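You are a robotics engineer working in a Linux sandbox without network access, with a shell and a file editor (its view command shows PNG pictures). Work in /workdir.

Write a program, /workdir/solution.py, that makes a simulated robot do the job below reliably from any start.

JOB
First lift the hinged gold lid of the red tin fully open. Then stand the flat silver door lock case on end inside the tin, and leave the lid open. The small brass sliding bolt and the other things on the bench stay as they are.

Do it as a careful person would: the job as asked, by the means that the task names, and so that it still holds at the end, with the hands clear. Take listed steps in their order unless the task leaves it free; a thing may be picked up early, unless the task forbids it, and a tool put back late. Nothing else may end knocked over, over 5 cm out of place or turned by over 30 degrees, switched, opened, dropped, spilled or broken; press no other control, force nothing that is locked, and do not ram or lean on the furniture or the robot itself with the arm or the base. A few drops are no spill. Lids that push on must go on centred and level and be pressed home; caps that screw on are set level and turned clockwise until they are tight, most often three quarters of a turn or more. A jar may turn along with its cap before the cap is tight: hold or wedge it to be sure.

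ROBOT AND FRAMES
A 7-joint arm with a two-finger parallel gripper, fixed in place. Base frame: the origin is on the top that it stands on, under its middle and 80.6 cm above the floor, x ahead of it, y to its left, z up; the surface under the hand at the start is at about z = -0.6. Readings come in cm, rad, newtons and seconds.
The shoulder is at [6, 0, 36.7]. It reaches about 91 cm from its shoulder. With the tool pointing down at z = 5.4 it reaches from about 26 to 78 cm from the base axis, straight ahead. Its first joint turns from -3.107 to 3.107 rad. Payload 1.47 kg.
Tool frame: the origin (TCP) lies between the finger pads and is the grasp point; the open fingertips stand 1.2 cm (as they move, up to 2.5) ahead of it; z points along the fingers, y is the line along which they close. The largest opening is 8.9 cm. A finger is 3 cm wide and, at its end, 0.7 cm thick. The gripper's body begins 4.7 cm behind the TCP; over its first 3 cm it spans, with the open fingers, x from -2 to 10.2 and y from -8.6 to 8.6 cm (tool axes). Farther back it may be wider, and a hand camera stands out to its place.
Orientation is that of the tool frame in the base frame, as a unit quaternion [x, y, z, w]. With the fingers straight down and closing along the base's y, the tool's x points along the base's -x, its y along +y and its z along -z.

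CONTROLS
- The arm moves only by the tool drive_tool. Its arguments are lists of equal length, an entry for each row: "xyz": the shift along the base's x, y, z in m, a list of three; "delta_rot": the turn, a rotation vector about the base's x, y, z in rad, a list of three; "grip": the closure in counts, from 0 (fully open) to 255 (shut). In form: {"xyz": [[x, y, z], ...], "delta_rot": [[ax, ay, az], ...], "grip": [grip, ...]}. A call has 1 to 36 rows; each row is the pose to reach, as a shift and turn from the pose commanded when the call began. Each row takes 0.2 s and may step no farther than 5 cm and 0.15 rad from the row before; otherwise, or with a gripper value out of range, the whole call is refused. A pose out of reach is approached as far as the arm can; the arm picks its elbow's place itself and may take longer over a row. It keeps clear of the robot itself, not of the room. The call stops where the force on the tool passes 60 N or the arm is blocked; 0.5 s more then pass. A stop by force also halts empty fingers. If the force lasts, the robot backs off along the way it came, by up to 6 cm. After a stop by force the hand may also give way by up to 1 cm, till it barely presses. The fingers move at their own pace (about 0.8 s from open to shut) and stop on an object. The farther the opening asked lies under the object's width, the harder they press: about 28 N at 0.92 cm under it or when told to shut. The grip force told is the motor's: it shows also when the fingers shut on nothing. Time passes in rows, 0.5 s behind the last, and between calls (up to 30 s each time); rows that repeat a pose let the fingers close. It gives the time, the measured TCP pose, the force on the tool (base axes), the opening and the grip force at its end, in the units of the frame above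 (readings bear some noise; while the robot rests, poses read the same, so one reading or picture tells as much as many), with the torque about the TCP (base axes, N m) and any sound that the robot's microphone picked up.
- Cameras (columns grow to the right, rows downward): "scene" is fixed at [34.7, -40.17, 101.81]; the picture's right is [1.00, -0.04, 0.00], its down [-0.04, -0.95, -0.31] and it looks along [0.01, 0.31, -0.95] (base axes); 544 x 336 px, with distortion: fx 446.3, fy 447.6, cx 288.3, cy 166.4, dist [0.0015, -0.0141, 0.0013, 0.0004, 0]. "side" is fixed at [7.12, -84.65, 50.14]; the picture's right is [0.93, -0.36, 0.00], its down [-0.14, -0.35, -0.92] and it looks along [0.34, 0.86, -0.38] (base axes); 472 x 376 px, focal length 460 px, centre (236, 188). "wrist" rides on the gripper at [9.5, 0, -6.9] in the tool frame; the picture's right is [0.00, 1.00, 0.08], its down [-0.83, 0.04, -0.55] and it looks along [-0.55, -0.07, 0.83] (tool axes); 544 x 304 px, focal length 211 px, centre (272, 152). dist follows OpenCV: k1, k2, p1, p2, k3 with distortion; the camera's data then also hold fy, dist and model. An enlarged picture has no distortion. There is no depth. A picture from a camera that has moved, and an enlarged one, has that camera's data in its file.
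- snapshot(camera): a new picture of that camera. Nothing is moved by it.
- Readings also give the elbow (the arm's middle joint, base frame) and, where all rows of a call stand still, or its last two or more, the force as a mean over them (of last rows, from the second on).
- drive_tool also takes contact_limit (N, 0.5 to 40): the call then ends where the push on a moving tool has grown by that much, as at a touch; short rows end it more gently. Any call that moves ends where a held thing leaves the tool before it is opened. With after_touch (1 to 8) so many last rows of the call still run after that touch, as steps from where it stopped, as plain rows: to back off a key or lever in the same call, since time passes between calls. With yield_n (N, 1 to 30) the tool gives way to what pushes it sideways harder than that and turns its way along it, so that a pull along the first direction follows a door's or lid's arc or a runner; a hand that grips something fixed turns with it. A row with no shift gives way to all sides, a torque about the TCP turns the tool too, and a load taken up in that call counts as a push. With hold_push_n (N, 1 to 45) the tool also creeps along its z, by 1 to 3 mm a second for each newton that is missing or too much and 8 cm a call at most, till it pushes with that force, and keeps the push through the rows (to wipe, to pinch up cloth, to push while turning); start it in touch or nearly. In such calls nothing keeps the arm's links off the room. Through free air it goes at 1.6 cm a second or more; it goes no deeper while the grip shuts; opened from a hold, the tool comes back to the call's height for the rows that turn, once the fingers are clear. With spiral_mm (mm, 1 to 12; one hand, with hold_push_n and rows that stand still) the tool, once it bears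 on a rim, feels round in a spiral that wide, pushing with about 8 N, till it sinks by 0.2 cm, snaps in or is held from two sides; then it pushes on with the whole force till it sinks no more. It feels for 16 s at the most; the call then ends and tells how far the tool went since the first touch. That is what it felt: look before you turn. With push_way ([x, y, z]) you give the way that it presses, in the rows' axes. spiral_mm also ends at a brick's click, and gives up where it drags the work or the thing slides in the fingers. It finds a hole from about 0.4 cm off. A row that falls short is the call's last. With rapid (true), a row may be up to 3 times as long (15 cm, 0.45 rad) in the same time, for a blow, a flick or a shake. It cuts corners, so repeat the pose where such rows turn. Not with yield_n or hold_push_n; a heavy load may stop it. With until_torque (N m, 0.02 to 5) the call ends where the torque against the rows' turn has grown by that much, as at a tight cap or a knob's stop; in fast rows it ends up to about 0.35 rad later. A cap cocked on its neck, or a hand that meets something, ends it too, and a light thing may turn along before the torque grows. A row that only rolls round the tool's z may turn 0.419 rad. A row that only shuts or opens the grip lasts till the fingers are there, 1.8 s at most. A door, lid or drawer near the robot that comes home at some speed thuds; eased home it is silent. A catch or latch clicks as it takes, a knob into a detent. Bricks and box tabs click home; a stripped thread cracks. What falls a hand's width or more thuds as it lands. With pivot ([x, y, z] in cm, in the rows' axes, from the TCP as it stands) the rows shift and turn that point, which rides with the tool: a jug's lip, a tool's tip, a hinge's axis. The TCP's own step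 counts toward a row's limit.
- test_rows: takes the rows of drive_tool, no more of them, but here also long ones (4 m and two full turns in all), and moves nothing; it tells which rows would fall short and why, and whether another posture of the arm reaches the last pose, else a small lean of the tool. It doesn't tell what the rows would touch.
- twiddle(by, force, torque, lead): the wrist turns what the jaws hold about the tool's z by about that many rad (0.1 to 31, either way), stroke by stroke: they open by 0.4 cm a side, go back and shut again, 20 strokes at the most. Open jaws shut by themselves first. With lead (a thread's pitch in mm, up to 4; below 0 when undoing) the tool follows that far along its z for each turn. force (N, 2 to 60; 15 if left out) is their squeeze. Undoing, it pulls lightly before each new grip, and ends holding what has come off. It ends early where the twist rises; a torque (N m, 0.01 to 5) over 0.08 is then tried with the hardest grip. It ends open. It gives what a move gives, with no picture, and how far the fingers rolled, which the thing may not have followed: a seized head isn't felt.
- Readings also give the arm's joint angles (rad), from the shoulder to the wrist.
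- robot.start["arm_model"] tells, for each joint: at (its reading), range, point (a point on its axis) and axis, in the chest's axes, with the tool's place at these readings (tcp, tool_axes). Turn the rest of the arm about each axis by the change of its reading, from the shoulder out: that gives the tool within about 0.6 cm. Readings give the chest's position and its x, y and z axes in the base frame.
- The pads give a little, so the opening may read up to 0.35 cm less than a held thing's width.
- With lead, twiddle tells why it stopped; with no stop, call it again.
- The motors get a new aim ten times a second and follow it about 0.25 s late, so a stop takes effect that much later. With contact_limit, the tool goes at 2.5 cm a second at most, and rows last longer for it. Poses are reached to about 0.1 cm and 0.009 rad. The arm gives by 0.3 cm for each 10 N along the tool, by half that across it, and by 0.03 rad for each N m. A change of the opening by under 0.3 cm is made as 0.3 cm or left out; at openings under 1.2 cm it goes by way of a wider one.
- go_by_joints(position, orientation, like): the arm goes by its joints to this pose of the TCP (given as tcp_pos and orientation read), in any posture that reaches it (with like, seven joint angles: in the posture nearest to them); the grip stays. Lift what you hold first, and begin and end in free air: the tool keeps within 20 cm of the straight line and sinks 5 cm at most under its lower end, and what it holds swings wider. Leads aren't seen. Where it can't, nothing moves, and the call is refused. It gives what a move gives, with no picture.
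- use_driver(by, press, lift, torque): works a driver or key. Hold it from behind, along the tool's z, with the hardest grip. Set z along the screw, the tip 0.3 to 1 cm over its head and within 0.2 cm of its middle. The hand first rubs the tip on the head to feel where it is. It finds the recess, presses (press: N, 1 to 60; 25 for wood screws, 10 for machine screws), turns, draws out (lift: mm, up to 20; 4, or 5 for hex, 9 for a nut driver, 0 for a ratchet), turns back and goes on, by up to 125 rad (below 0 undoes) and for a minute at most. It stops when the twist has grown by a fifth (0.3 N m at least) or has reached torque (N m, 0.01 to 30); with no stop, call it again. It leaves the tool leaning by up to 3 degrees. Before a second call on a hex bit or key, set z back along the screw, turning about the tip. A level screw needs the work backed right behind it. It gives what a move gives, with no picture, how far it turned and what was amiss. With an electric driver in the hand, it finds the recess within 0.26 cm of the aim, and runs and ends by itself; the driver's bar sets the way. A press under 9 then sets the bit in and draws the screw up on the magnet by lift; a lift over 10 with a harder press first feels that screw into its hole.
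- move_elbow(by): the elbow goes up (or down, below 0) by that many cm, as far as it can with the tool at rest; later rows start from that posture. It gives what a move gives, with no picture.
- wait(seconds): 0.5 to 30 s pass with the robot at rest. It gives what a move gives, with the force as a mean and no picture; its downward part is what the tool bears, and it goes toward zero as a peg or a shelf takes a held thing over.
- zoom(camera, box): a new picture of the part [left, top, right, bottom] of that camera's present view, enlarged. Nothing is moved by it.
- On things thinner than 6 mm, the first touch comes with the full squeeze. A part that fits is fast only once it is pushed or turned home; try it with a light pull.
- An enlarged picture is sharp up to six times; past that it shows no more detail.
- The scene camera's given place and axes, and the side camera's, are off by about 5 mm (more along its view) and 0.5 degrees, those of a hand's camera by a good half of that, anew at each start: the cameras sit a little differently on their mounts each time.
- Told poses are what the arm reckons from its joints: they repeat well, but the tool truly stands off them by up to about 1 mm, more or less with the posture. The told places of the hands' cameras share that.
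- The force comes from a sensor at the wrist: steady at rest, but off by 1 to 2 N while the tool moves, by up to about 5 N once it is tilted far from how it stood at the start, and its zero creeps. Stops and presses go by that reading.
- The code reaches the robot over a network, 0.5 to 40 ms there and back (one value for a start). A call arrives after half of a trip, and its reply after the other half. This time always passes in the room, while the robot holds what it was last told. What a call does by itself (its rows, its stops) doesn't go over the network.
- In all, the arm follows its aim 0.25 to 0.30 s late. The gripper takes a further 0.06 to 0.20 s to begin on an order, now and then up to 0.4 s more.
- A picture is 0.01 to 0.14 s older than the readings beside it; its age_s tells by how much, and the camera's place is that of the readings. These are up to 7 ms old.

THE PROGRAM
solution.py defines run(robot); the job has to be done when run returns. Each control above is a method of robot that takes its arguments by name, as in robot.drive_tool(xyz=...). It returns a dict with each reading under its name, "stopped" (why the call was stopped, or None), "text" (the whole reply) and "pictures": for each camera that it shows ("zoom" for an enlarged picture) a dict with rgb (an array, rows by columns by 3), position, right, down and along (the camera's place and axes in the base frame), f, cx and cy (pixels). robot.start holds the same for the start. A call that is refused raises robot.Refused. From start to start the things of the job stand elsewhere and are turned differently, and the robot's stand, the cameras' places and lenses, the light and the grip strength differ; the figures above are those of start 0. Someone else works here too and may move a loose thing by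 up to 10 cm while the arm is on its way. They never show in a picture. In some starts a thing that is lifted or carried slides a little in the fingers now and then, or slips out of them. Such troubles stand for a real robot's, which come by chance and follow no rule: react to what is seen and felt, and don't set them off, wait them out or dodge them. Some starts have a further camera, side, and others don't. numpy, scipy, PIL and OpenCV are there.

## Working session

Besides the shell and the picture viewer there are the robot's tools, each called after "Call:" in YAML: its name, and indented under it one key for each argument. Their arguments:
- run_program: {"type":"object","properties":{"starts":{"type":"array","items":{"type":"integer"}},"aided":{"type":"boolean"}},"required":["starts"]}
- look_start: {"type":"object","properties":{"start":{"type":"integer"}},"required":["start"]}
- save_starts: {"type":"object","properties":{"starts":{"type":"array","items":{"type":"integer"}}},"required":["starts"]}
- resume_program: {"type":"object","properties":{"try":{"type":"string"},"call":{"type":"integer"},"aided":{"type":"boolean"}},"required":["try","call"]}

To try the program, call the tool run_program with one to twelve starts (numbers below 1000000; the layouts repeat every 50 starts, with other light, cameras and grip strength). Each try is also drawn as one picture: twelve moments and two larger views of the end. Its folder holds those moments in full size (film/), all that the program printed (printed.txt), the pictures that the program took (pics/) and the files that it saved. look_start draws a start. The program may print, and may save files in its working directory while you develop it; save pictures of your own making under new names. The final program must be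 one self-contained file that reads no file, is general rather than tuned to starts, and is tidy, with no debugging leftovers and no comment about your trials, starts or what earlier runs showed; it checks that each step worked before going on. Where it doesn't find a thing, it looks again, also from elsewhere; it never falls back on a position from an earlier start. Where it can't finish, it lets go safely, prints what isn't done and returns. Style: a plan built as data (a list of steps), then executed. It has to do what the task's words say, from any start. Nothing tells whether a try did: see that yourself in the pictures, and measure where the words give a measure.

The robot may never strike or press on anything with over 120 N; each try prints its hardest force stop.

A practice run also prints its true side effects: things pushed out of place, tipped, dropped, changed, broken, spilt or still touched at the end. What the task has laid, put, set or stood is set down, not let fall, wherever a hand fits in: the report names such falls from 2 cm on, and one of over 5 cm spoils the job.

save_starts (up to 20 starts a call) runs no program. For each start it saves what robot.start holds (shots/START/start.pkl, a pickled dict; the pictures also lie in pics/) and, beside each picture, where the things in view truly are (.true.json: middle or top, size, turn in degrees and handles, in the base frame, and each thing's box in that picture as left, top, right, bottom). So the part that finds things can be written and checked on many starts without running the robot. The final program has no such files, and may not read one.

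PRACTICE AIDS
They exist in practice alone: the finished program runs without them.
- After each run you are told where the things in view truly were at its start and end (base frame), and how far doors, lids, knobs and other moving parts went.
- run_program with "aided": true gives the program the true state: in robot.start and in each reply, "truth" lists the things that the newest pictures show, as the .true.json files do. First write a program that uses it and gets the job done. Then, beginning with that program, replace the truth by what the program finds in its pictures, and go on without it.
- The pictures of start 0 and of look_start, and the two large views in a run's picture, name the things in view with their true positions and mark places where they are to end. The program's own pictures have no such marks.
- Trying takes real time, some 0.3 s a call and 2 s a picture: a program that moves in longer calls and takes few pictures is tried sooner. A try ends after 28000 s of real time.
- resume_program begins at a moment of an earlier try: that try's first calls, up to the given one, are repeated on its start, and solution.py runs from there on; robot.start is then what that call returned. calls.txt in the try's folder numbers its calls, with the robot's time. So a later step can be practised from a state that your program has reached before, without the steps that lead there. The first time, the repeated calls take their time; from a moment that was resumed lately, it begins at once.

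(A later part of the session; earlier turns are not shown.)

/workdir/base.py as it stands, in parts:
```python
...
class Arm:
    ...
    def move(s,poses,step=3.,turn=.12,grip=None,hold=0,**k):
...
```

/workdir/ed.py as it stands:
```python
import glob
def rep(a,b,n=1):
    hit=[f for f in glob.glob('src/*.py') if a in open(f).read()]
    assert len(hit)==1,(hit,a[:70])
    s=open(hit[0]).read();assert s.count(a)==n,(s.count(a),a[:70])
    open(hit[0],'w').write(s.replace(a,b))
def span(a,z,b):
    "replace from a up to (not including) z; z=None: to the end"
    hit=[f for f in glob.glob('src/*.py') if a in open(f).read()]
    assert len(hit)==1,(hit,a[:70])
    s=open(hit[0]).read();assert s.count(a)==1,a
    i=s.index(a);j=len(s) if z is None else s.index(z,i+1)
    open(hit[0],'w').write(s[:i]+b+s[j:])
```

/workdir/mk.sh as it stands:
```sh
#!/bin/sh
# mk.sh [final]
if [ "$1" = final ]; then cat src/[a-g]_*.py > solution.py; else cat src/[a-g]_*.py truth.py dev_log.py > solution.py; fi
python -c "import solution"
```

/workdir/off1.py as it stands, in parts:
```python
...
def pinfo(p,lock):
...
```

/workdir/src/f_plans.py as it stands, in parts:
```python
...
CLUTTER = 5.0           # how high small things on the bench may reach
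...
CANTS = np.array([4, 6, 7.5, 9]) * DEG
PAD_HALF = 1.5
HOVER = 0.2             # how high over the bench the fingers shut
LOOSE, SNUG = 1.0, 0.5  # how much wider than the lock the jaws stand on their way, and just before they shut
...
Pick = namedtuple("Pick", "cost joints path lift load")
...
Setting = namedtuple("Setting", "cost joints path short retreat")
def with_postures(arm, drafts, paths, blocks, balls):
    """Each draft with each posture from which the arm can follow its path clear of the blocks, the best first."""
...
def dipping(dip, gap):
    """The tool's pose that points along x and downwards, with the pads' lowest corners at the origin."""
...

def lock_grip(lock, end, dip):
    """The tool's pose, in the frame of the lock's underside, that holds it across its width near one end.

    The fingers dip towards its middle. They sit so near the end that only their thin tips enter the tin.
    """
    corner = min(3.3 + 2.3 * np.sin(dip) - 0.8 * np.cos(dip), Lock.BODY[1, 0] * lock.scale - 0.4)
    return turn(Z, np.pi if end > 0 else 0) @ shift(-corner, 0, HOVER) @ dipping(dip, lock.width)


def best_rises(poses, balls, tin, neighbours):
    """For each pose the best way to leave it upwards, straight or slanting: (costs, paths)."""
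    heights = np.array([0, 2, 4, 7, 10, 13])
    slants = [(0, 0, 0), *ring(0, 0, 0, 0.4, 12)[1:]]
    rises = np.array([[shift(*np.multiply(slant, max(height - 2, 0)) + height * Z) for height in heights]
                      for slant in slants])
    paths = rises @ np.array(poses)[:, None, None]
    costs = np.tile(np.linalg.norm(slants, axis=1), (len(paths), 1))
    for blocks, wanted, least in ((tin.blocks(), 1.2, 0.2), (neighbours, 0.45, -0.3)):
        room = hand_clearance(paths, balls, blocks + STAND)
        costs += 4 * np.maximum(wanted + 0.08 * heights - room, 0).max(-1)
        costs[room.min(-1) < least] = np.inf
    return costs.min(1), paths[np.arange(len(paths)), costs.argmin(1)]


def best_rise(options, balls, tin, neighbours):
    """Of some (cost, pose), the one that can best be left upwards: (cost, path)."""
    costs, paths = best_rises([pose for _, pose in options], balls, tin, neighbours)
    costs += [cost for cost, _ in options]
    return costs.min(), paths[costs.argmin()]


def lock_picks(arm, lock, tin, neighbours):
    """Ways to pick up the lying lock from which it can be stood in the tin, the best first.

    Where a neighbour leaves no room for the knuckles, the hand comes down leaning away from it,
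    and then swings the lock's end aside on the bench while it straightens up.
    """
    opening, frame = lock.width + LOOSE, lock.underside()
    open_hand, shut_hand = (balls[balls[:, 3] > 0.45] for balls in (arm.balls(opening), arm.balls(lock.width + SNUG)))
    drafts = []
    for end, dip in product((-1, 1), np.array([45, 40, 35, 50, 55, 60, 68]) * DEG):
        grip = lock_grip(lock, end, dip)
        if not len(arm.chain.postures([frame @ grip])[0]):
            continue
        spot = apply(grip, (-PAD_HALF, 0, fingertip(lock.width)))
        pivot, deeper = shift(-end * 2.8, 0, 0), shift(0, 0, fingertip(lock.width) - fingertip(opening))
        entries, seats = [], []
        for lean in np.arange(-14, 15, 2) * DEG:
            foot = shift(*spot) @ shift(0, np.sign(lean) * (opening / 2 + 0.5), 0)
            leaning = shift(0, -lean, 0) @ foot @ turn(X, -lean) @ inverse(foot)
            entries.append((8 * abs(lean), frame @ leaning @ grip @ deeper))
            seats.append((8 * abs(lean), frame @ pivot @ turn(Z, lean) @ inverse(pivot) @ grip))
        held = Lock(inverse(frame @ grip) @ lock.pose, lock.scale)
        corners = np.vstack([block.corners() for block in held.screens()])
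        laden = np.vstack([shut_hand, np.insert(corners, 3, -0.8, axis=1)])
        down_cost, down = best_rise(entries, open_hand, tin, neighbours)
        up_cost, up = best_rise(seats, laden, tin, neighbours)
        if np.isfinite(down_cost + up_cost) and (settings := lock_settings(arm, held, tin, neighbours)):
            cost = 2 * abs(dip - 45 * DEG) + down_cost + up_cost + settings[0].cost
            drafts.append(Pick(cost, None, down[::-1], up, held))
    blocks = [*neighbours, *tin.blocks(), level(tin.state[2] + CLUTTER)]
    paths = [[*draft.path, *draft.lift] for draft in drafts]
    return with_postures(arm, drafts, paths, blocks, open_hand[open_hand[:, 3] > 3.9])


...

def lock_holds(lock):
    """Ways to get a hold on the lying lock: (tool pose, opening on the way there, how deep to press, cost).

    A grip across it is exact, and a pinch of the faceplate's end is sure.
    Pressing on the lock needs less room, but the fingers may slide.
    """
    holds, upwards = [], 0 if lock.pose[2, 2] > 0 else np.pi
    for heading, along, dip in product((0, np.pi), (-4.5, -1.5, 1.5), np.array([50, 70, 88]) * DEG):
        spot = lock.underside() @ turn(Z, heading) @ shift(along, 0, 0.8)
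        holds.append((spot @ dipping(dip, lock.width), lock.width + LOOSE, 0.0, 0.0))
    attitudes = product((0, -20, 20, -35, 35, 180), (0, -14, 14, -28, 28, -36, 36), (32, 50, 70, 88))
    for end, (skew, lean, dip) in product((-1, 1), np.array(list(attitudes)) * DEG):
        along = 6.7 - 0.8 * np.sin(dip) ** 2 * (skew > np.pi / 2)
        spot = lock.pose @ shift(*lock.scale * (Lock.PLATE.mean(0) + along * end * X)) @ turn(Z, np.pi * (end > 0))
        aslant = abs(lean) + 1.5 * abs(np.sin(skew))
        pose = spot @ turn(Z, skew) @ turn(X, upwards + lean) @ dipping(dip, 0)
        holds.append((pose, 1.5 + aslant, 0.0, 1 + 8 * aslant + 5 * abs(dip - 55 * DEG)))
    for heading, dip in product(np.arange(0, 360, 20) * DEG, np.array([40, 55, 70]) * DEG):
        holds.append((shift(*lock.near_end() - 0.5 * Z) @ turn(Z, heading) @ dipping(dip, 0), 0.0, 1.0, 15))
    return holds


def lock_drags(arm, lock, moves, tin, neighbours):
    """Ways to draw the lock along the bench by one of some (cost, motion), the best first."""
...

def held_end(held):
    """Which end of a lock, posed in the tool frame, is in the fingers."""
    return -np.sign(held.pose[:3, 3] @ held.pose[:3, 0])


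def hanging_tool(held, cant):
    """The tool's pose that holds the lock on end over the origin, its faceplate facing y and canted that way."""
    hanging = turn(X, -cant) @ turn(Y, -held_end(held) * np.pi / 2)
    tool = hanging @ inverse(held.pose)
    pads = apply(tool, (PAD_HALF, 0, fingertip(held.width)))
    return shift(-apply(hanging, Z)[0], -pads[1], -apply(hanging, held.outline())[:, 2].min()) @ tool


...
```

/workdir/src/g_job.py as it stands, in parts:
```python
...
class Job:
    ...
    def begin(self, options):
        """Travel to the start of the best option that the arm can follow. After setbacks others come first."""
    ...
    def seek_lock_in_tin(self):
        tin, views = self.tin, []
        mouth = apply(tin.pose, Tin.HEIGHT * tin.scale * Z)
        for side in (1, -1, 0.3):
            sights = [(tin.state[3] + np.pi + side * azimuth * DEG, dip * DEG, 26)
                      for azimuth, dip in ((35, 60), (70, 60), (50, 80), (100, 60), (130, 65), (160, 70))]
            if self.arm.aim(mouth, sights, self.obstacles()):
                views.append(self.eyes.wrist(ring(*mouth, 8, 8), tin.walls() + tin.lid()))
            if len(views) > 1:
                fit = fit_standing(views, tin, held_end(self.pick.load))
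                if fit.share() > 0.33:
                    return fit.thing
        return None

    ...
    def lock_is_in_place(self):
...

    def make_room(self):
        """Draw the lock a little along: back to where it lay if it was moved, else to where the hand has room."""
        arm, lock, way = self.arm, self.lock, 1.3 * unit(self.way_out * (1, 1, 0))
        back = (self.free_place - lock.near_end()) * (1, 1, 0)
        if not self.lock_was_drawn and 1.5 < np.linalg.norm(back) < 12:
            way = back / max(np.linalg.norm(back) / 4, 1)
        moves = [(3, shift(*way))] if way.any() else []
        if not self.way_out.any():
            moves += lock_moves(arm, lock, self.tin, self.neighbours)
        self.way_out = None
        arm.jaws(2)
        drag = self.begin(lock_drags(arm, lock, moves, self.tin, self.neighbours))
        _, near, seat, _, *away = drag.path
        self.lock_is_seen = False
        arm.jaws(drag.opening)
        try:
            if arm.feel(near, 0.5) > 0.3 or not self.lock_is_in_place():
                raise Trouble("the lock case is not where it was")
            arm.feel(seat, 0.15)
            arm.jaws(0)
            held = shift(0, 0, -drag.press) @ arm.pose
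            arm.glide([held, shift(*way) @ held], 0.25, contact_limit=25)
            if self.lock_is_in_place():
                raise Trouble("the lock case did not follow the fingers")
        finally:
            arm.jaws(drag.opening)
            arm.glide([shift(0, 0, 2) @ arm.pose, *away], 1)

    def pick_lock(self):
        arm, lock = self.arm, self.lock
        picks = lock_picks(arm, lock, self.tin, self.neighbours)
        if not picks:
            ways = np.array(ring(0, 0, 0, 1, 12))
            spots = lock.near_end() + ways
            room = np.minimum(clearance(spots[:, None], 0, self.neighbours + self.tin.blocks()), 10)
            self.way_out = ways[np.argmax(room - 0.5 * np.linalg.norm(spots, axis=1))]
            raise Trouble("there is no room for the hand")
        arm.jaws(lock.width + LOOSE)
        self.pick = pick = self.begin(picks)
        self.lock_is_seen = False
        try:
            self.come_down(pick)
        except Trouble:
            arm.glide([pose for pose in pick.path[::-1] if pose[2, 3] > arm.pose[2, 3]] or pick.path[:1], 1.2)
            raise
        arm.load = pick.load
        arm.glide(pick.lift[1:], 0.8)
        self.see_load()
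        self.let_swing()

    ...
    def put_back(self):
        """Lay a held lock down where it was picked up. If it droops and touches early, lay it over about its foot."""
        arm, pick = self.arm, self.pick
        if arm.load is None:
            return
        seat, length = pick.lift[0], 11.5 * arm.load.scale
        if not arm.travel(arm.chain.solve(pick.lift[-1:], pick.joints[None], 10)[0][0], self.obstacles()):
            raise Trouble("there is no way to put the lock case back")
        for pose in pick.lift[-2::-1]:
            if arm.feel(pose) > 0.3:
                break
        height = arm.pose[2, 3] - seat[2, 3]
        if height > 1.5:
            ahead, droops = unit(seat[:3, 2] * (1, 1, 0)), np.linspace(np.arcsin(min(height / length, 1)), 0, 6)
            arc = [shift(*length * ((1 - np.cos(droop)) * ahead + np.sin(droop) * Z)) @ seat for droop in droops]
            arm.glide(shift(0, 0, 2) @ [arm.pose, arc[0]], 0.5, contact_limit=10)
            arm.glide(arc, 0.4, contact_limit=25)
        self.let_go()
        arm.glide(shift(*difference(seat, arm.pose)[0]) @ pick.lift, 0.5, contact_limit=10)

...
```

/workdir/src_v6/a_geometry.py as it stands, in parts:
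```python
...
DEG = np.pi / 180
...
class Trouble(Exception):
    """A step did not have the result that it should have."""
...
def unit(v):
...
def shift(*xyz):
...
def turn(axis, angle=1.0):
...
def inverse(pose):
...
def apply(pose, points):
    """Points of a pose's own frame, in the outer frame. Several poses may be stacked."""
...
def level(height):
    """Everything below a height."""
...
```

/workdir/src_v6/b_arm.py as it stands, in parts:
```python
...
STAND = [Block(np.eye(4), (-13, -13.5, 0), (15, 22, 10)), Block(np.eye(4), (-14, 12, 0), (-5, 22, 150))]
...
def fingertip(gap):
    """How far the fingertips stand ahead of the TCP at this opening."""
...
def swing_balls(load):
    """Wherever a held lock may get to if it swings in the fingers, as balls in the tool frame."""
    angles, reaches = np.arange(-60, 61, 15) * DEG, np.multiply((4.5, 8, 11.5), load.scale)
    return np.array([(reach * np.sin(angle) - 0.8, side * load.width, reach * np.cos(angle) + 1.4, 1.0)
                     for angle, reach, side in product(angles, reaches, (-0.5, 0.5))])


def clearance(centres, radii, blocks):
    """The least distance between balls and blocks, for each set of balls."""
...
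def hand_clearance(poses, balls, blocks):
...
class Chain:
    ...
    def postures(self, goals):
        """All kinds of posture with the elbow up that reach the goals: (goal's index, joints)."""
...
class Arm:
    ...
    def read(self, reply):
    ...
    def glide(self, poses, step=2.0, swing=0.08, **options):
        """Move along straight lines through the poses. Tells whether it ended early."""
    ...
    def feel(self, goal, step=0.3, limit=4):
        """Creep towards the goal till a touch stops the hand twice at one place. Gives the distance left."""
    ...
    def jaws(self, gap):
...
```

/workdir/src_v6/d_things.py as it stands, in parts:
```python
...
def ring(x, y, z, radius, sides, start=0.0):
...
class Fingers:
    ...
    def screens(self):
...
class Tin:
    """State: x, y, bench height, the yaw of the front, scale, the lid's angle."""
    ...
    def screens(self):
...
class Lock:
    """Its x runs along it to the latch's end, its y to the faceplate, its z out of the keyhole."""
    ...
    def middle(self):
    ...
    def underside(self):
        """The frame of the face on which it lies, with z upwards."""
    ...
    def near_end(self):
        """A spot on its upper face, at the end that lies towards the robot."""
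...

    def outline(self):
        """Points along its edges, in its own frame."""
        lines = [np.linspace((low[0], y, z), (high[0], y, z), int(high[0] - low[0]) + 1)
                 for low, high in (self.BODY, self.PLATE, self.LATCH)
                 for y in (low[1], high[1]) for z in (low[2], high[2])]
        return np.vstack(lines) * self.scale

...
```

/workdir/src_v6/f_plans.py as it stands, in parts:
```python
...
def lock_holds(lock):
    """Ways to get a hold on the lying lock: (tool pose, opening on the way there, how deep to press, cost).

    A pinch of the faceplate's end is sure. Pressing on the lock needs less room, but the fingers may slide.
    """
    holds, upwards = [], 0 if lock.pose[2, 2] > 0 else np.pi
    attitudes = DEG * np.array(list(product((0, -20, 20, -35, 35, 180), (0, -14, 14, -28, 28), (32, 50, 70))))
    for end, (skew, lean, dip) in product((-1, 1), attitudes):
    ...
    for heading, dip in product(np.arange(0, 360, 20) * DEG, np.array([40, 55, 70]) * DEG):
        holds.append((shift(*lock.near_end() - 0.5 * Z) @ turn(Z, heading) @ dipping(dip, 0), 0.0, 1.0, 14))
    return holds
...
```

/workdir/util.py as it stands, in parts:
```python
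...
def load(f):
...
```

```bash
cd /workdir && cat > t.py <<'E'
exec(open('t46.py').read().split("if __name")[0])
exec(open('off1.py').read().split("if __name__")[0].split('\n',1)[1])
lock_settings=lambda *a:[Setting(3,0,0,0,0)]
P=lock_picks(A,lock,Tin(tin.state+(-15,0,0,0,0,0)),nb);print(P and pinfo(P[0],lock))
for yaw in (-20,0,20):
  for d in (2.5,3.5,4.2):
    o=[]
    for a in (150,180,210,240,270):
        T=Tin(tin.state+(d*np.cos(a*DEG),d*np.sin(a*DEG),0,yaw*DEG,0,0))
        P=lock_picks(A,lock,T,nb);o.append('%5.1f'%P[0].cost if P else '   --')
    print(yaw,d,*o)
E
python t.py; sed -n '/^def moved_lock/,/^def fit_standing/p' src/e_find.py; grep -n "def find_carton" -A22 src/e_find.py
```

```text
end -1 dip 35 lean -14 swing 10 slant 0 0 c12.2
-20 2.5    --    --    --    --    --
-20 3.5    --  25.3  23.8    --    --
-20 4.2    --  21.1  18.7    --    --
0 2.5    --    --    --    --    --
0 3.5    --    --  25.7    --    --
0 4.2    --  29.3  20.3    --    --
20 2.5    --    --    --    --    --
20 3.5    --    --  29.1  28.0    --
20 4.2    --  31.9  22.3  22.3    --
def moved_lock(state, lock, pivot):
    """State: a shift, and a turn about the pivot."""
    return Lock(pivot @ shift(*state[:3]) @ turn(state[3:]) @ inverse(pivot) @ lock.pose, lock.scale)


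def from_above(view, height, density=5):
    """The view as its camera would show it if it pointed straight down, with so many pixels to the cm."""
    grid = np.array(list(product(np.linspace(0, 1, 12), repeat=2))) * view.size
    shown = view.ground(grid, height)
    drop = view.eye[2] - height
    shown = shown[(np.linalg.norm(shown, axis=1) < REACH) & (np.linalg.norm(shown - view.eye, axis=1) < 2 * drop)]
    if len(shown) < 10:
        return None
    pose, focal = shift(*view.eye) @ turn(X, np.pi), density * drop
    shown = density * apply(inverse(pose), shown)[:, :2]
    pixels = np.stack(np.meshgrid(*[np.arange(low, high) + 0.5 for low, high in zip(shown.min(0), shown.max(0))]), -1)
    return View(view.colours(apply(pose, np.insert(pixels / density, 2, drop, axis=-1))), pose, focal, -shown.min(0))


def spot_locks(view, bench):
    """Fits of what might be the lying lock in a view, the likeliest first."""
    plan = from_above(view, bench + 1.5)
    if plan is None:
        return []
    closeness = 1 / (1 + (plan.maps[:DIRECTIONS] / 2) ** 2)
    closeness -= 0.7 * cv2.blur(closeness.mean(0), (15, 15))
    margin, (width, height) = 70, plan.size
    closeness = np.pad(closeness, ((0, 0), (margin, margin), (margin, margin)))
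    middle = plan.ground(plan.size[None] / 2, bench + 1.5)[0]
    guesses = []
    for rest, yaw in product(Lock.RESTS, np.arange(0, 360, 6) * DEG):
        marks = Marks(plan, lying_lock((*middle[:2], bench, yaw, 1), rest))
        corners = np.round(marks.pixels - plan.size / 2).astype(int) + margin
        total = sum(np.float32(weight) * closeness[layer, top:top + height, left:left + width]
                    for (left, top), layer, weight in zip(corners, marks.layers, marks.weights))
        for pixel in peaks(total, 25, 2):
            place = plan.ground(pixel[None] + 0.5, bench + 1.5)[0]
            guesses.append((total[pixel[1], pixel[0]], (*place[:2], bench, yaw, 1), rest))
    guesses.sort(key=lambda guess: -guess[0])
    fits = [Fit(partial(lying_lock, rest=rest), state, (0.4, 0.4, 0.1, 0.06, 0.04), [view]).refine(4)
            for _, state, rest in guesses[:32]]
    return sorted(fits, key=Fit.score, reverse=True)


def find_carton(views, lock, bench):
    """The blue box beside the lock, as a list of one block or none."""
    places = apply(lock.pose, ring(0, 0, 0, 15, 8)[1:])
    guesses = [(*place[:2], bench, yaw * DEG, 16.3, 12.8, 8.9) for place in places for yaw in range(0, 180, 45)]
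    fit = best_fit(Fit(Carton, guess, (4, 4, 0.1, 0.3, 0.7, 0.6, 0.4), views) for guess in guesses)
    if fit.share() < 0.25:
        return []
    half = fit.thing.size / 2 + 0.2
    return [Block(fit.thing.pose, half * (-1, -1, 0), half * (1, 1, 2))]


def fit_standing(views, tin, end):
113:def find_carton(views, lock, bench):
114-    """The blue box beside the lock, as a list of one block or none."""
115-    places = apply(lock.pose, ring(0, 0, 0, 15, 8)[1:])
116-    guesses = [(*place[:2], bench, yaw * DEG, 16.3, 12.8, 8.9) for place in places for yaw in range(0, 180, 45)]
117-    fit = best_fit(Fit(Carton, guess, (4, 4, 0.1, 0.3, 0.7, 0.6, 0.4), views) for guess in guesses)
118-    if fit.share() < 0.25:
119-        return []
120-    half = fit.thing.size / 2 + 0.2
121-    return [Block(fit.thing.pose, half * (-1, -1, 0), half * (1, 1, 2))]
122-
123-
124-def fit_standing(views, tin, end):
125-    """The best fit of the lock standing in the tin with this end up."""
126-    upright = turn(Y, -end * np.pi / 2) @ shift(*Lock.BODY[1] * (-end, 0, -0.5) * tin.scale)
127-    mouth = tin.pose @ shift(0, 0, 12.7 * tin.scale)
128-    prior = np.zeros(6), np.array([3, 3, 0.7, 0.4, 0.4, 1])
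129-    builds = [partial(moved_lock, lock=Lock(mouth @ turn(Z, yaw * DEG) @ upright, tin.scale), pivot=mouth)
130-              for yaw in range(0, 360, 20)]
131-    return best_fit((Fit(build, (x, y, 0, -y / 10, x / 10, 0), (0.7, 0.7, 0.4, 0.08, 0.08, 0.15), views, prior)
132-                     for build in builds for x, y in product((-1.8, 0, 1.8), repeat=2)), restarts=2)
133-
134-
135-def fit_propped(views, lock):
```

```bash
cd /workdir && sed -n '/^def fit_held/,$p' src/e_find.py; cp -r src src_v6b; cat > e3.py <<'E'
from ed import *
span('def lock_grip(','def best_rises(','''def lock_grip(lock, end, dip):
    """The tool's pose, in the frame of the lock's underside, that holds it across its width near one end.

    The fingers dip towards its middle. They sit so near the end that only their thin tips enter the tin.
    A steep hand will lie level beside the tin, so it takes the lock with the camera on the side that will be up.
    """
    corner = min(3.3 + 2.3 * np.sin(dip) - 0.8 * np.cos(dip), Lock.BODY[1, 0] * lock.scale - 0.4)
    if dip > STEEP:
        corner = 3.3 * lock.scale + 2 * PAD_HALF * (np.sin(dip) - np.cos(dip))
    spot = turn(Z, np.pi * (end > 0)) @ shift(-corner, 0, HOVER)
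    return spot @ dipping(dip, lock.width) @ turn(Z, np.pi * (dip > STEEP))


''')
rep("PAD_HALF = 1.5\n","STEEP = 70 * DEG\nPAD_HALF = 1.5\n")
rep("[45, 40, 35, 50, 55, 60, 68]","[45, 40, 35, 50, 55, 60, 68, 75, 82, 89]")
rep("        spot = apply(grip, (-PAD_HALF, 0, fingertip(lock.width)))\n","")
rep("foot = shift(*spot) @ shift(0, np.sign(lean) * (opening / 2 + 0.5), 0)","foot = shift(0, np.sign(lean) * (opening / 2 + 0.5), HOVER)")
rep("""    angles, reaches = np.arange(-60, 61, 15) * DEG, np.multiply((4.5, 8, 11.5), load.scale)
""","""    now = np.arctan2(*-held_end(load) * load.pose[[0, 2], 0])
    angles, reaches = np.linspace(min(now, -60 * DEG), 60 * DEG, 9), np.multiply((4.5, 8, 11.5), load.scale)
""")
E
python e3.py; cat > t.py <<'E'
exec(open('t46.py').read().split("if __name")[0])
exec(open('off1.py').read().split("if __name__")[0].split('\n',1)[1])
for end in (-1,1):
  for dip in (68,75,82,89):
    held=Lock(inverse(lock_grip(lock,end,dip*DEG)),lock.scale);S=lock_settings(A,held,tin,nb);print(end,dip,len(S),S and (round(S[0].cost,1),S[0].short,S[0].joints,S[0].path[-1][:3,2]))
lock_settings=lambda *a:[Setting(3,0,0,0,0)]
for yaw in (0,-4,-8,-15):
  for dx in (0,-2,-4):
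    L=Lock(lock.pose@shift(dx-3,0,0)@turn(Z,yaw*DEG)@shift(3,0,0),lock.scale)
    P=lock_picks(A,L,tin,nb);print(yaw,dx,P and pinfo(P[0],L))
E
python t.py
```

```text
def fit_held(view, tool, load):
    """The best fit of the held lock, however it has slid or swung in the fingers."""
    pads = tool @ shift(-0.8, 0, fingertip(load.width) - 0.8)
    build = partial(moved_lock, lock=Lock(tool @ load.pose, load.scale), pivot=pads)
    prior = np.zeros(6), np.array([1.5, 0.2, 1.5, 0.05, 3, 0.05])
    slides = (0, 0), (-0.6, 0.6), (0.7, 0.7), (1.2, 1.4), (-0.8, -0.4)
    fits = [best_fit(Fit(build, (x, 0, z, 0, droop * DEG, 0), (0.4, 0.1, 0.4, 0.015, 0.08, 0.015), [view], prior)
                     for droop in range(first, first + 60, 10) for x, z in slides) for first in (-20, -80, -140)]
    return max(fits, key=lambda fit: fit.score() * abs(fit.share()))


-1 68 5 (np.float64(13.8), np.float64(1.3), array([-0.82, -0.21,  0.01,  2.58, -1.76,  0.86, -0.68]), array([-0.16, -0.92, -0.37]))
-1 75 58 (np.float64(5.0), np.float64(0.35), array([-1.62,  0.2 ,  0.  ,  2.21,  1.4 ,  1.37, -2.28]), array([ 0.96, -0.05, -0.26]))
-1 82 32 (np.float64(5.9), np.float64(0.7), array([-1.66,  0.34,  0.  ,  2.08,  1.36,  1.57, -2.32]), array([ 0.99,  0.07, -0.14]))
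-1 89 20 (np.float64(6.5), np.float64(0.35), array([-1.63,  0.3 , -0.01,  2.24,  1.58,  1.55, -2.47]), array([ 1.  , -0.08, -0.02]))
1 68 8 (np.float64(16.1), np.float64(1.3), array([-0.73, -0.12,  0.01,  2.5 , -1.62,  0.98, -0.92]), array([-0.23, -0.9 , -0.37]))
1 75 63 (np.float64(6.1), np.float64(0.35), array([-1.58, -0.2 ,  0.69,  2.59, -2.19,  0.72,  2.55]), array([ 0.03, -0.97, -0.26]))
1 82 33 (np.float64(6.3), np.float64(0.35), array([-1.52, -0.16,  0.69,  2.65, -2.26,  0.92,  2.64]), array([ 0.04, -0.99, -0.14]))
1 89 21 (np.float64(7.1), np.float64(0.7), array([-1.49, -0.03,  0.78,  2.64, -2.12,  1.24,  2.64]), array([-0.08, -1.  , -0.02]))
0 0 []
0 -2 []
0 -4 []
-4 0 end 1 dip 82 lean -14 swing -14 slant 0 0 c14.1
-4 -2 end 1 dip 75 lean -14 swing -14 slant 0 0 c13.6
-4 -4 end 1 dip 75 lean -14 swing -14 slant 0 0 c13.5
-8 0 end 1 dip 82 lean -14 swing -14 slant 0 0 c9.9
-8 -2 end 1 dip 75 lean -14 swing -14 slant 0 0 c9.7
-8 -4 end 1 dip 75 lean -14 swing -12 slant 0 0 c9.9
-15 0 end 1 dip 82 lean -10 swing -6 slant 0 0 c7.8
-15 -2 end 1 dip 75 lean -8 swing -6 slant 0 0 c7.1
-15 -4 end 1 dip 75 lean -8 swing -6 slant 0 4 c8.6
```

```bash
cd /workdir && grep -n "held_end" src/*.py; cat > e4.py <<'E'
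from ed import *
span('def best_rises(','def lock_holds(','''def best_rise(options, balls, tin, neighbours):
    """Of some (cost, pose), the one that can best be left upwards, straight or slanting: (cost, path)."""
    costs, poses = map(np.array, zip(*options))
    fits = hand_clearance(poses, balls, neighbours + tin.blocks()) > -0.3
    if not fits.any():
        return np.inf, None
    heights = np.array([0, 2, 4, 7, 10, 13])
    slants = [(0, 0, 0), *ring(0, 0, 0, 0.4, 6)[1:]]
    rises = np.array([[shift(*np.multiply(slant, max(height - 2, 0)) + height * Z) for height in heights]
                      for slant in slants])
    paths = rises @ poses[fits, None, None]
    costs = costs[fits, None] + np.linalg.norm(slants, axis=1)
    for blocks, wanted, least in ((tin.blocks(), 1.2, 0.2), (neighbours, 0.45, -0.3)):
        room = hand_clearance(paths, balls, blocks + STAND)
        costs += 4 * np.maximum(wanted + 0.08 * heights - room, 0).max(-1)
        costs[room.min(-1) < least] = np.inf
    return costs.min(), paths.reshape(-1, len(heights), 4, 4)[np.argmin(costs)]


def pick_drafts(arm, lock, tin, neighbours):
    """Ways for the hand to come down on the lying lock and to lift it, the best first.

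    Where a neighbour leaves no room for the knuckles, the hand comes down leaning away from it,
    and then swings the lock's end aside on the bench while it straightens up.
    """
    opening, frame = lock.width + LOOSE, lock.underside()
    open_hand, shut_hand = (balls[balls[:, 3] > 0.45] for balls in (arm.balls(opening), arm.balls(lock.width + SNUG)))
    grips = [(end, lock_grip(lock, end, dip * DEG), cost) for end in (-1, 1) for dip, cost in DIP_COSTS.items()]
    drafts = []
    for index in np.unique(arm.chain.postures([frame @ grip for _, grip, _ in grips])[0]):
        end, grip, cost = grips[index]
        pivot, deeper = shift(-end * 2.8, 0, 0), shift(0, 0, fingertip(lock.width) - fingertip(opening))
        entries, seats = [], []
        for lean in np.arange(-14, 15, 2) * DEG:
            foot = shift(0, np.sign(lean) * (opening / 2 + 0.5), HOVER)
            leaning = shift(0, -lean, 0) @ foot @ turn(X, -lean) @ inverse(foot)
            entries.append((8 * abs(lean), frame @ leaning @ grip @ deeper))
            seats.append((8 * abs(lean), frame @ pivot @ turn(Z, lean) @ inverse(pivot) @ grip))
        held = Lock(inverse(frame @ grip) @ lock.pose, lock.scale)
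        corners = np.vstack([block.corners() for block in held.screens()])
        laden = np.vstack([shut_hand, np.insert(corners, 3, -0.8, axis=1)])
        down_cost, down = best_rise(entries, open_hand, tin, neighbours)
        up_cost, up = best_rise(seats, laden, tin, neighbours)
        if np.isfinite(down_cost + up_cost):
            drafts.append(Pick(cost + down_cost + up_cost, None, down[::-1], up, held))
    return sorted(drafts, key=lambda draft: draft.cost)


def lock_picks(arm, lock, tin, neighbours):
    """Ways to pick up the lying lock from which it can be stood in the tin, the best first."""
    drafts = (draft._replace(cost=draft.cost + setting.cost) for draft in pick_drafts(arm, lock, tin, neighbours)
              for setting in lock_settings(arm, draft.load, tin, neighbours)[:1])
    drafts, balls = list(islice(drafts, 8)), arm.balls(lock.width + LOOSE)
    blocks = [*neighbours, *tin.blocks(), level(tin.state[2] + CLUTTER)]
    paths = [[*draft.path, *draft.lift] for draft in drafts]
    return with_postures(arm, drafts, paths, blocks, balls[balls[:, 3] > 3.9])


def lock_moves(arm, lock, tin, neighbours):
    """The best small motions of the lock on the bench after which it can be picked up: (cost, motion)."""
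    middle, moves = shift(*lock.middle()) @ turn(Z, np.arctan2(lock.pose[1, 0], lock.pose[0, 0])), []
    for along, (rear, front) in product((0, -2, 2, -4, 4), product((0, -1, 1, -2.5, 2.5), repeat=2)):
        motion = middle @ shift(along, (rear + front) / 2, 0) @ turn(Z, (front - rear) / 9) @ inverse(middle)
        moved, size = Lock(motion @ lock.pose, lock.scale), 0.7 * abs(along) + 3 * np.hypot(rear, front)
        if size and clearance(apply(moved.pose, moved.outline()), 0, neighbours + tin.blocks()) > 0:
            moves += [(size + draft.cost, motion) for draft in pick_drafts(arm, moved, tin, neighbours)[:1]]
    return sorted(moves, key=lambda move: move[0])[:8]


''')
rep("STEEP = 70 * DEG\n","DIP_COSTS = {35: 1.5, 40: 0.2, 45: 0, 50: 0.2, 55: 0.35, 60: 0.5, 68: 3, 75: 3, 82: 3.5, 89: 4}\nSTEEP = 70 * DEG\n")
rep('''    A grip across it is exact, and a pinch of the faceplate's end is sure.
    Pressing on the lock needs less room, but the fingers may slide.
''','''    A pinch of the faceplate's end is sure. Pressing on the lock needs less room, but the fingers may slide.
''')
span("    for heading, along, dip in product((0, np.pi)","    attitudes = product","")
rep("1 + 8 * aslant","8 * aslant");rep("0.0, 1.0, 15))","0.0, 1.0, 14))")
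rep("now = np.arctan2(*-held_end(load) * load.pose[[0, 2], 0])","now = np.arctan2(*load.heading()[[0, 2]])")
span('def held_end(held):','def hanging_tool(','')
rep("-held_end(held) * np.pi / 2","-held.held_end() * np.pi / 2")
rep("held_end(self.pick.load)","self.pick.load.held_end()")
rep('''    def outline(self):
''','''    def held_end(self):
        """If it is posed in the tool frame: which end is in the fingers."""
        return -np.sign(self.pose[:3, 3] @ self.pose[:3, 0])

    def heading(self):
        """If it is posed in the tool frame: which way it points from the fingers."""
        return -self.held_end() * self.pose[:3, 0]

    def outline(self):
''')
rep("pads = tool @ shift(-0.8, 0,","pads = tool @ turn(Z, np.pi * (load.heading()[0] < 0)) @ shift(-0.8, 0,")
rep("ahead, droops = unit(seat[:3, 2] * (1, 1, 0)), np.linspace(np.arcsin(min(height / length, 1)), 0, 6)","ahead, droops = seat[:3, :3] @ pick.load.heading(), np.linspace(np.arcsin(min(height / length, 1)), 0, 6)")
span("""    def make_room(self):""","""    def pick_lock(self):""",'''    def make_room(self):
        """Draw the lock a little along: back to where it lay if it was moved, else to where the hand has room."""
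        arm, lock, way = self.arm, self.lock, 1.3 * unit(self.way_out * (1, 1, 0))
        moves = [] if way.any() else lock_moves(arm, lock, self.tin, self.neighbours)
        back = (self.free_place - lock.near_end()) * (1, 1, 0)
        if 1.5 < np.linalg.norm(back) < 12:
            way = back / max(np.linalg.norm(back) / 4, 1)
        if way.any():
            moves.append((6, shift(*way)))
        self.way_out = None
        arm.jaws(2)
        drag = self.begin(lock_drags(arm, lock, moves, self.tin, self.neighbours))
        _, near, seat, goal, *away = drag.path
        motion = goal @ inverse(seat)
        if not 1.5 < np.linalg.norm(back) < 12:
            self.free_place = apply(motion, lock.near_end())
        self.lock_is_seen = False
        arm.jaws(drag.opening)
        try:
            if arm.feel(near, 0.5) > 0.3 or not self.lock_is_in_place():
                raise Trouble("the lock case is not where it was")
            arm.feel(seat, 0.15)
            arm.jaws(0)
            held = shift(0, 0, -drag.press) @ arm.pose
            arm.glide([held, motion @ held], 0.25, 0.03, contact_limit=25)
            if self.lock_is_in_place():
                raise Trouble("the lock case did not follow the fingers")
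        finally:
            arm.jaws(drag.opening)
            arm.glide([shift(0, 0, 2) @ arm.pose, *away], 1)

''')
span("""            ways = np.array(ring(0, 0, 0, 1, 12))""","""            raise Trouble("there is no room""","""            self.way_out = np.zeros(3)
""")
E
python e4.py; cat > t.py <<'E'
exec(open('t46.py').read().split("if __name")[0])
exec(open('off1.py').read().split("if __name__")[0].split('\n',1)[1])
t=time.time();M=lock_moves(A,lock,tin,nb);print(time.time()-t)
def desc(m):
    d=inverse(lock.pose)@m@lock.pose;return d[:2,3],round(np.arctan2(d[1,0],d[0,0])/DEG)
for c,m in M:
    L=Lock(m@lock.pose,lock.scale);P=lock_picks(A,L,tin,nb);print(round(c,1),desc(m),P and pinfo(P[0],L))
t=time.time();D=lock_drags(A,lock,M,tin,nb);print(time.time()-t,len(D))
for d in D[:8]:print(round(d.cost,1),round(d.opening,2),desc(d.path[3]@inverse(d.path[2])),(inverse(lock.pose)@d.path[2])[:3,2],(inverse(lock.pose)@d.path[2])[:3,3],d.joints)
E
python t.py; ./mk.sh
```

```text
src/b_arm.py:44:    now = np.arctan2(*-held_end(load) * load.pose[[0, 2], 0])
src/f_plans.py:239:def held_end(held):
src/f_plans.py:246:    hanging = turn(X, -cant) @ turn(Y, -held_end(held) * np.pi / 2)
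src/g_job.py:216:                fit = fit_standing(views, tin, held_end(self.pick.load))
5.554776430130005
11.3 (array([ 0.03, -1.25]), -16) end 1 dip 82 lean -4 swing -4 slant 0 0 c12.0
11.4 (array([ 0.01, -0.5 ]), -6) end 1 dip 82 lean -14 swing -14 slant 0 0 c15.8
11.8 (array([ 0.04, -0.76]), -22) end 1 dip 82 lean -2 swing -2 slant 0 4 c12.2
12.2 (array([-1.99, -0.5 ]), -6) end 1 dip 75 lean -14 swing -14 slant 0 0 c15.1
12.3 (array([ 0.02, -0.  ]), -13) end 1 dip 82 lean -14 swing -12 slant 0 4 c15.8
12.6 (array([ 2.01, -0.5 ]), -6) end 1 dip 82 lean -14 swing -14 slant 0 0 c16.4
12.7 (array([-1.98, -0.  ]), -13) end 1 dip 75 lean -14 swing -12 slant 0 4 c15.3
12.8 (array([-1.97, -1.25]), -16) end 1 dip 75 lean -4 swing -2 slant 0 0 c11.2
0.5439295768737793 89
23.2 2.13 (array([ 0.01, -0.5 ]), -6) [ 0.03  0.59 -0.81] [6.89 0.86 3.02] [-1.47  1.19  0.71  1.11 -0.03  1.03 -0.15]
23.2 2.13 (array([ 0.01, -0.5 ]), -6) [ 0.03  0.59 -0.81] [6.89 0.86 3.02] [-1.46  1.18  0.69  1.11 -0.    1.03 -0.16]
23.3 2.13 (array([ 0.03, -1.25]), -16) [ 0.03  0.59 -0.81] [6.89 0.86 3.02] [-1.46  1.18  0.69  1.11 -0.    1.03 -0.16]
23.4 2.13 (array([ 0.03, -1.25]), -16) [ 0.03  0.59 -0.81] [6.89 0.86 3.02] [-1.47  1.19  0.71  1.11 -0.03  1.03 -0.15]
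23.4 2.13 (array([ 0.03, -1.25]), -16) [ 0.03  0.59 -0.81] [6.89 0.86 3.02] [-1.09  1.06  0.01  1.08  0.69  1.15 -0.46]
23.6 2.13 (array([ 0.01, -0.5 ]), -6) [ 0.03  0.59 -0.81] [6.89 0.86 3.02] [-1.09  1.06  0.01  1.08  0.69  1.15 -0.46]
23.8 2.13 (array([ 0.04, -0.76]), -22) [ 0.03  0.59 -0.81] [6.89 0.86 3.02] [-1.09  1.06  0.01  1.08  0.69  1.15 -0.46]
24.1 2.13 (array([-1.99, -0.5 ]), -6) [ 0.03  0.59 -0.81] [6.89 0.86 3.02] [-1.46  1.18  0.69  1.11 -0.    1.03 -0.16]
```

Call:
run_program:
  starts: [46,96,146]
  aided: true

```text
start 46: the program ran to its end; ended at 376 s after 251 calls; force stops 0; side effects: none; picture: runs/044_start46/film.png
truly, at the start (base frame, cm): spiced caddy lid middle [28.2, -45.3, 11.6], turned to 14.8 degrees (shut 0.0, open 105.0); lock case middle [43.9, -48.4, 0.4], turned -54.0 degrees; inside of the spiced caddy top [28.1, -45.3, -0.4], turned -95.0 degrees; spiced tea caddy middle [28.1, -45.3, 4.7], turned -95.0 degrees; digital caliper middle [12.7, -32.5, -0.1], turned -96.0 degrees; caliper jaw middle [14.6, -26.5, 0.1], slid to -0.0 (shut 0.0, open 11.0); blue clamp jaw middle [25.4, -27.0, 0.4], slid to -3.64 (shut -3.6, open 11.4)
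truly, at the end (base frame, cm): spiced caddy lid middle [34.2, -45.8, 14.4], turned to 104.8 degrees (shut 0.0, open 105.0); lock case middle [28.1, -45.4, 5.9], turned 177.0 degrees; inside of the spiced caddy top [28.4, -45.3, -0.4], turned -95.0 degrees; lock latch middle [30.2, -45.7, 9.0], slid to -0.0 (shut 0.0, open 1.0); spiced tea caddy middle [28.4, -45.3, 4.7], turned -95.0 degrees; bolt knob middle [34.4, -36.9, 0.6], slid to -0.0 (shut 0.0, open 2.9); barrel bolt middle [34.7, -37.3, 0.3], turned -49.0 degrees; blue clamp jaw middle [25.4, -27.0, 0.4], slid to -3.64 (shut -3.6, open 11.4); door spindle middle [39.8, -52.8, -0.2], turned -57.0 degrees; digital caliper middle [12.7, -32.5, -0.1], turned -96.0 degrees; door spindle middle [38.3, -57.2, -0.2], turned -22.0 degrees; grinding disc middle [52.8, -40.5, 9.0], turned -30.0 degrees; caliper jaw middle [14.6, -26.5, 0.1], slid to -0.0 (shut 0.0, open 11.0); gauge fence middle [32.8, -22.3, 1.6], slid to 0.0 (shut 0.0, open 8.6); sliding clamp middle [24.2, -28.6, 0.4], turned -93.0 degrees; large screw box middle [53.8, -42.5, 4.1], turned -52.0 degrees
truly, parts that move: spiced caddy lid turns from 0 (shut) to 105 (open) degrees: 14.8 at the start, 14.8 to 105 on the way, 104.8 at the end; caliper jaw slides from 0 (shut) to 110 (open) mm: -0 at the start, -0 to -0 on the way, -0 at the end; blue clamp jaw slides from -36 (shut) to 114 (open) mm: -36.4 at the start, -36.4 to -36.4 on the way, -36.4 at the end; bolt knob slides from 0 (shut) to 29 (open) mm: -0 at the start, -0 to -0 on the way, -0 at the end; gauge fence slides from 0 (shut) to 86 (open) mm: 0 at the start, 0 to 0 on the way, 0 at the end; strap hinge leaf turns from 0 (shut) to 175 (open) degrees: -0 at the start, -0 to -0 on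 the way, -0 at the end; steel butt hinge leaf turns from 0 (shut) to 175 (open) degrees: -0 at the start, -0 to -0 on the way, -0 at the end; bevel tongue turns from 0 (shut) to 90 (open) degrees: 0 at the start, 0 to 0 on the way, 0 at the end
Could not pick up the lock case: there is no room for the hand
Could not make room beside the lock case: the lock case is not where it was
Could not pick up the lock case: there is no room for the hand
Could not pick up the lock case: there is no room for the hand
Done: the lid is open and the lock case stands in the tin.

start 96: the program ran to its end; ended at 368 s after 239 calls; force stops 0; side effects: none; picture: runs/044_start96/film.png
truly, at the start (base frame, cm): spiced caddy lid middle [28.2, -45.3, 11.6], turned to 14.8 degrees (shut 0.0, open 105.0); lock case middle [43.9, -48.4, 0.4], turned -54.0 degrees; inside of the spiced caddy top [28.1, -45.3, -0.4], turned -95.0 degrees; pencil gauge middle [33.0, -19.1, 1.5], turned -93.0 degrees; gauge fence middle [32.8, -22.3, 1.6], slid to 0.0 (shut 0.0, open 8.6); strap hinge leaf middle [40.5, -21.7, -0.4], turned to -0.0 degrees (shut 0.0, open 175.0); strap hinge middle [43.1, -14.8, -0.4], turned -110.0 degrees; masking film roll middle [59.7, -13.4, 6.2], turned -93.0 degrees; grinding disc middle [52.7, -40.5, 9.0], turned -31.0 degrees; steel butt hinge leaf middle [42.1, -9.9, -0.4], turned to -0.0 degrees (shut 0.0, open 175.0); sliding clamp middle [24.2, -28.6, 0.4], turned -93.0 degrees; blue clamp jaw middle [25.4, -27.0, 0.4], slid to -3.64 (shut -3.6, open 11.4); steel butt hinge middle [42.7, -5.8, -0.4], turned -98.0 degrees; bevel tongue middle [33.7, -0.2, 1.2], turned to 0.0 degrees (shut 0.0, open 90.0); sliding bevel middle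 [33.7, -0.3, 0.2], turned -103.0 degrees; red clamp jaw middle [25.2, -3.9, 0.4], slid to -3.64 (shut -3.6, open 11.4)
truly, at the end (base frame, cm): spiced caddy lid middle [33.7, -45.7, 14.4], turned to 105.0 degrees (shut 0.0, open 105.0); lock case middle [28.5, -46.7, 6.7], turned -87.0 degrees; inside of the spiced caddy top [28.0, -45.3, -0.4], turned -94.0 degrees; lock latch middle [28.5, -44.0, 9.1], slid to -0.0 (shut 0.0, open 1.0); spiced tea caddy middle [28.0, -45.3, 4.7], turned -94.0 degrees; digital caliper middle [12.7, -32.5, -0.1], turned -96.0 degrees; caliper jaw middle [14.6, -26.5, 0.1], slid to -0.0 (shut 0.0, open 11.0); blue clamp jaw middle [25.4, -27.0, 0.4], slid to -3.64 (shut -3.6, open 11.4); bolt knob middle [34.4, -36.9, 0.6], slid to -0.0 (shut 0.0, open 2.9); barrel bolt middle [34.7, -37.3, 0.3], turned -49.0 degrees; sliding clamp middle [24.2, -28.6, 0.4], turned -93.0 degrees; gauge fence middle [32.8, -22.3, 1.6], slid to 0.0 (shut 0.0, open 8.6); door spindle middle [39.6, -53.0, -0.2], turned -57.0 degrees; door spindle middle [38.2, -57.3, -0.2], turned -22.0 degrees; pencil gauge middle [33.0, -19.1, 1.5], turned -93.0 degrees; strap hinge leaf middle [40.5, -21.7, -0.4], turned to -0.0 degrees (shut 0.0, open 175.0)
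truly, parts that move: spiced caddy lid turns from 0 (shut) to 105 (open) degrees: 14.8 at the start, 14.1 to 105 on the way, 105 at the end; gauge fence slides from 0 (shut) to 86 (open) mm: 0 at the start, 0 to 0 on the way, 0 at the end; strap hinge leaf turns from 0 (shut) to 175 (open) degrees: -0 at the start, -0 to -0 on the way, -0 at the end; steel butt hinge leaf turns from 0 (shut) to 175 (open) degrees: -0 at the start, -0 to -0 on the way, -0 at the end; blue clamp jaw slides from -36 (shut) to 114 (open) mm: -36.4 at the start, -36.4 to -36.4 on the way, -36.4 at the end; bevel tongue turns from 0 (shut) to 90 (open) degrees: 0 at the start, 0 to 0 on the way, 0 at the end; red clamp jaw slides from -36 (shut) to 114 (open) mm: -36.4 at the start, -36.4 to -36.4 on the way, -36.4 at the end; bolt knob slides from 0 (shut) to 29 (open) mm: -0 at the start, -0 to -0 on the way, -0 at the end
Could not pick up the lock case: there is no room for the hand
Could not pick up the lock case: the lock case is not where it was
Could not pick up the lock case: there is no room for the hand
Done: the lid is open and the lock case stands in the tin.

start 146: the program ran to its end; ended at 259 s after 181 calls; force stops 0; side effects: none; picture: runs/044_start146/film.png
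truly, at the start (base frame, cm): spiced caddy lid middle [28.2, -45.3, 11.6], turned to 14.8 degrees (shut 0.0, open 105.0); lock case middle [43.9, -48.4, 0.4], turned -54.0 degrees; digital caliper middle [12.7, -32.5, -0.1], turned -96.0 degrees; spiced tea caddy middle [28.1, -45.3, 4.7], turned -95.0 degrees
truly, at the end (base frame, cm): spiced caddy lid middle [34.1, -45.3, 14.4], turned to 104.8 degrees (shut 0.0, open 105.0); lock case middle [29.0, -45.0, 5.9], turned -94.0 degrees; inside of the spiced caddy top [28.3, -44.7, -0.4], turned -96.0 degrees; lock latch middle [29.4, -43.0, 9.0], slid to -0.0 (shut 0.0, open 1.0); spiced tea caddy middle [28.3, -44.7, 4.7], turned -96.0 degrees; digital caliper middle [12.7, -32.5, -0.1], turned -96.0 degrees; caliper jaw middle [14.6, -26.5, 0.1], slid to -0.0 (shut 0.0, open 11.0); blue clamp jaw middle [25.4, -27.0, 0.4], slid to -3.64 (shut -3.6, open 11.4); bolt knob middle [34.4, -36.9, 0.6], slid to -0.0 (shut 0.0, open 2.9); barrel bolt middle [34.7, -37.3, 0.3], turned -49.0 degrees; sliding clamp middle [24.2, -28.6, 0.4], turned -93.0 degrees; gauge fence middle [32.8, -22.3, 1.6], slid to 0.0 (shut 0.0, open 8.6); door spindle middle [39.7, -52.9, -0.2], turned -58.0 degrees; pencil gauge middle [33.0, -19.1, 1.5], turned -93.0 degrees; door spindle middle [38.1, -57.3, -0.2], turned -23.0 degrees; strap hinge leaf middle [40.5, -21.7, -0.4], turned to -0.0 degrees (shut 0.0, open 175.0)
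truly, parts that move: spiced caddy lid turns from 0 (shut) to 105 (open) degrees: 14.8 at the start, 14.8 to 105 on the way, 104.8 at the end; caliper jaw slides from 0 (shut) to 110 (open) mm: -0 at the start, -0 to -0 on the way, -0 at the end; bolt knob slides from 0 (shut) to 29 (open) mm: -0 at the start, -0 to -0 on the way, -0 at the end; blue clamp jaw slides from -36 (shut) to 114 (open) mm: -36.4 at the start, -36.4 to -36.4 on the way, -36.4 at the end; gauge fence slides from 0 (shut) to 86 (open) mm: 0 at the start, 0 to 0 on the way, 0 at the end; strap hinge leaf turns from 0 (shut) to 175 (open) degrees: -0 at the start, -0 to -0 on the way, -0 at the end; steel butt hinge leaf turns from 0 (shut) to 175 (open) degrees: -0 at the start, -0 to -0 on the way, -0 at the end; bevel tongue turns from 0 (shut) to 90 (open) degrees: 0 at the start, 0 to 0 on the way, 0 at the end
Could not pick up the lock case: there is no room for the hand
Could not make room beside the lock case: the lock case is not where it was
Done: the lid is open and the lock case stands in the tin.
```

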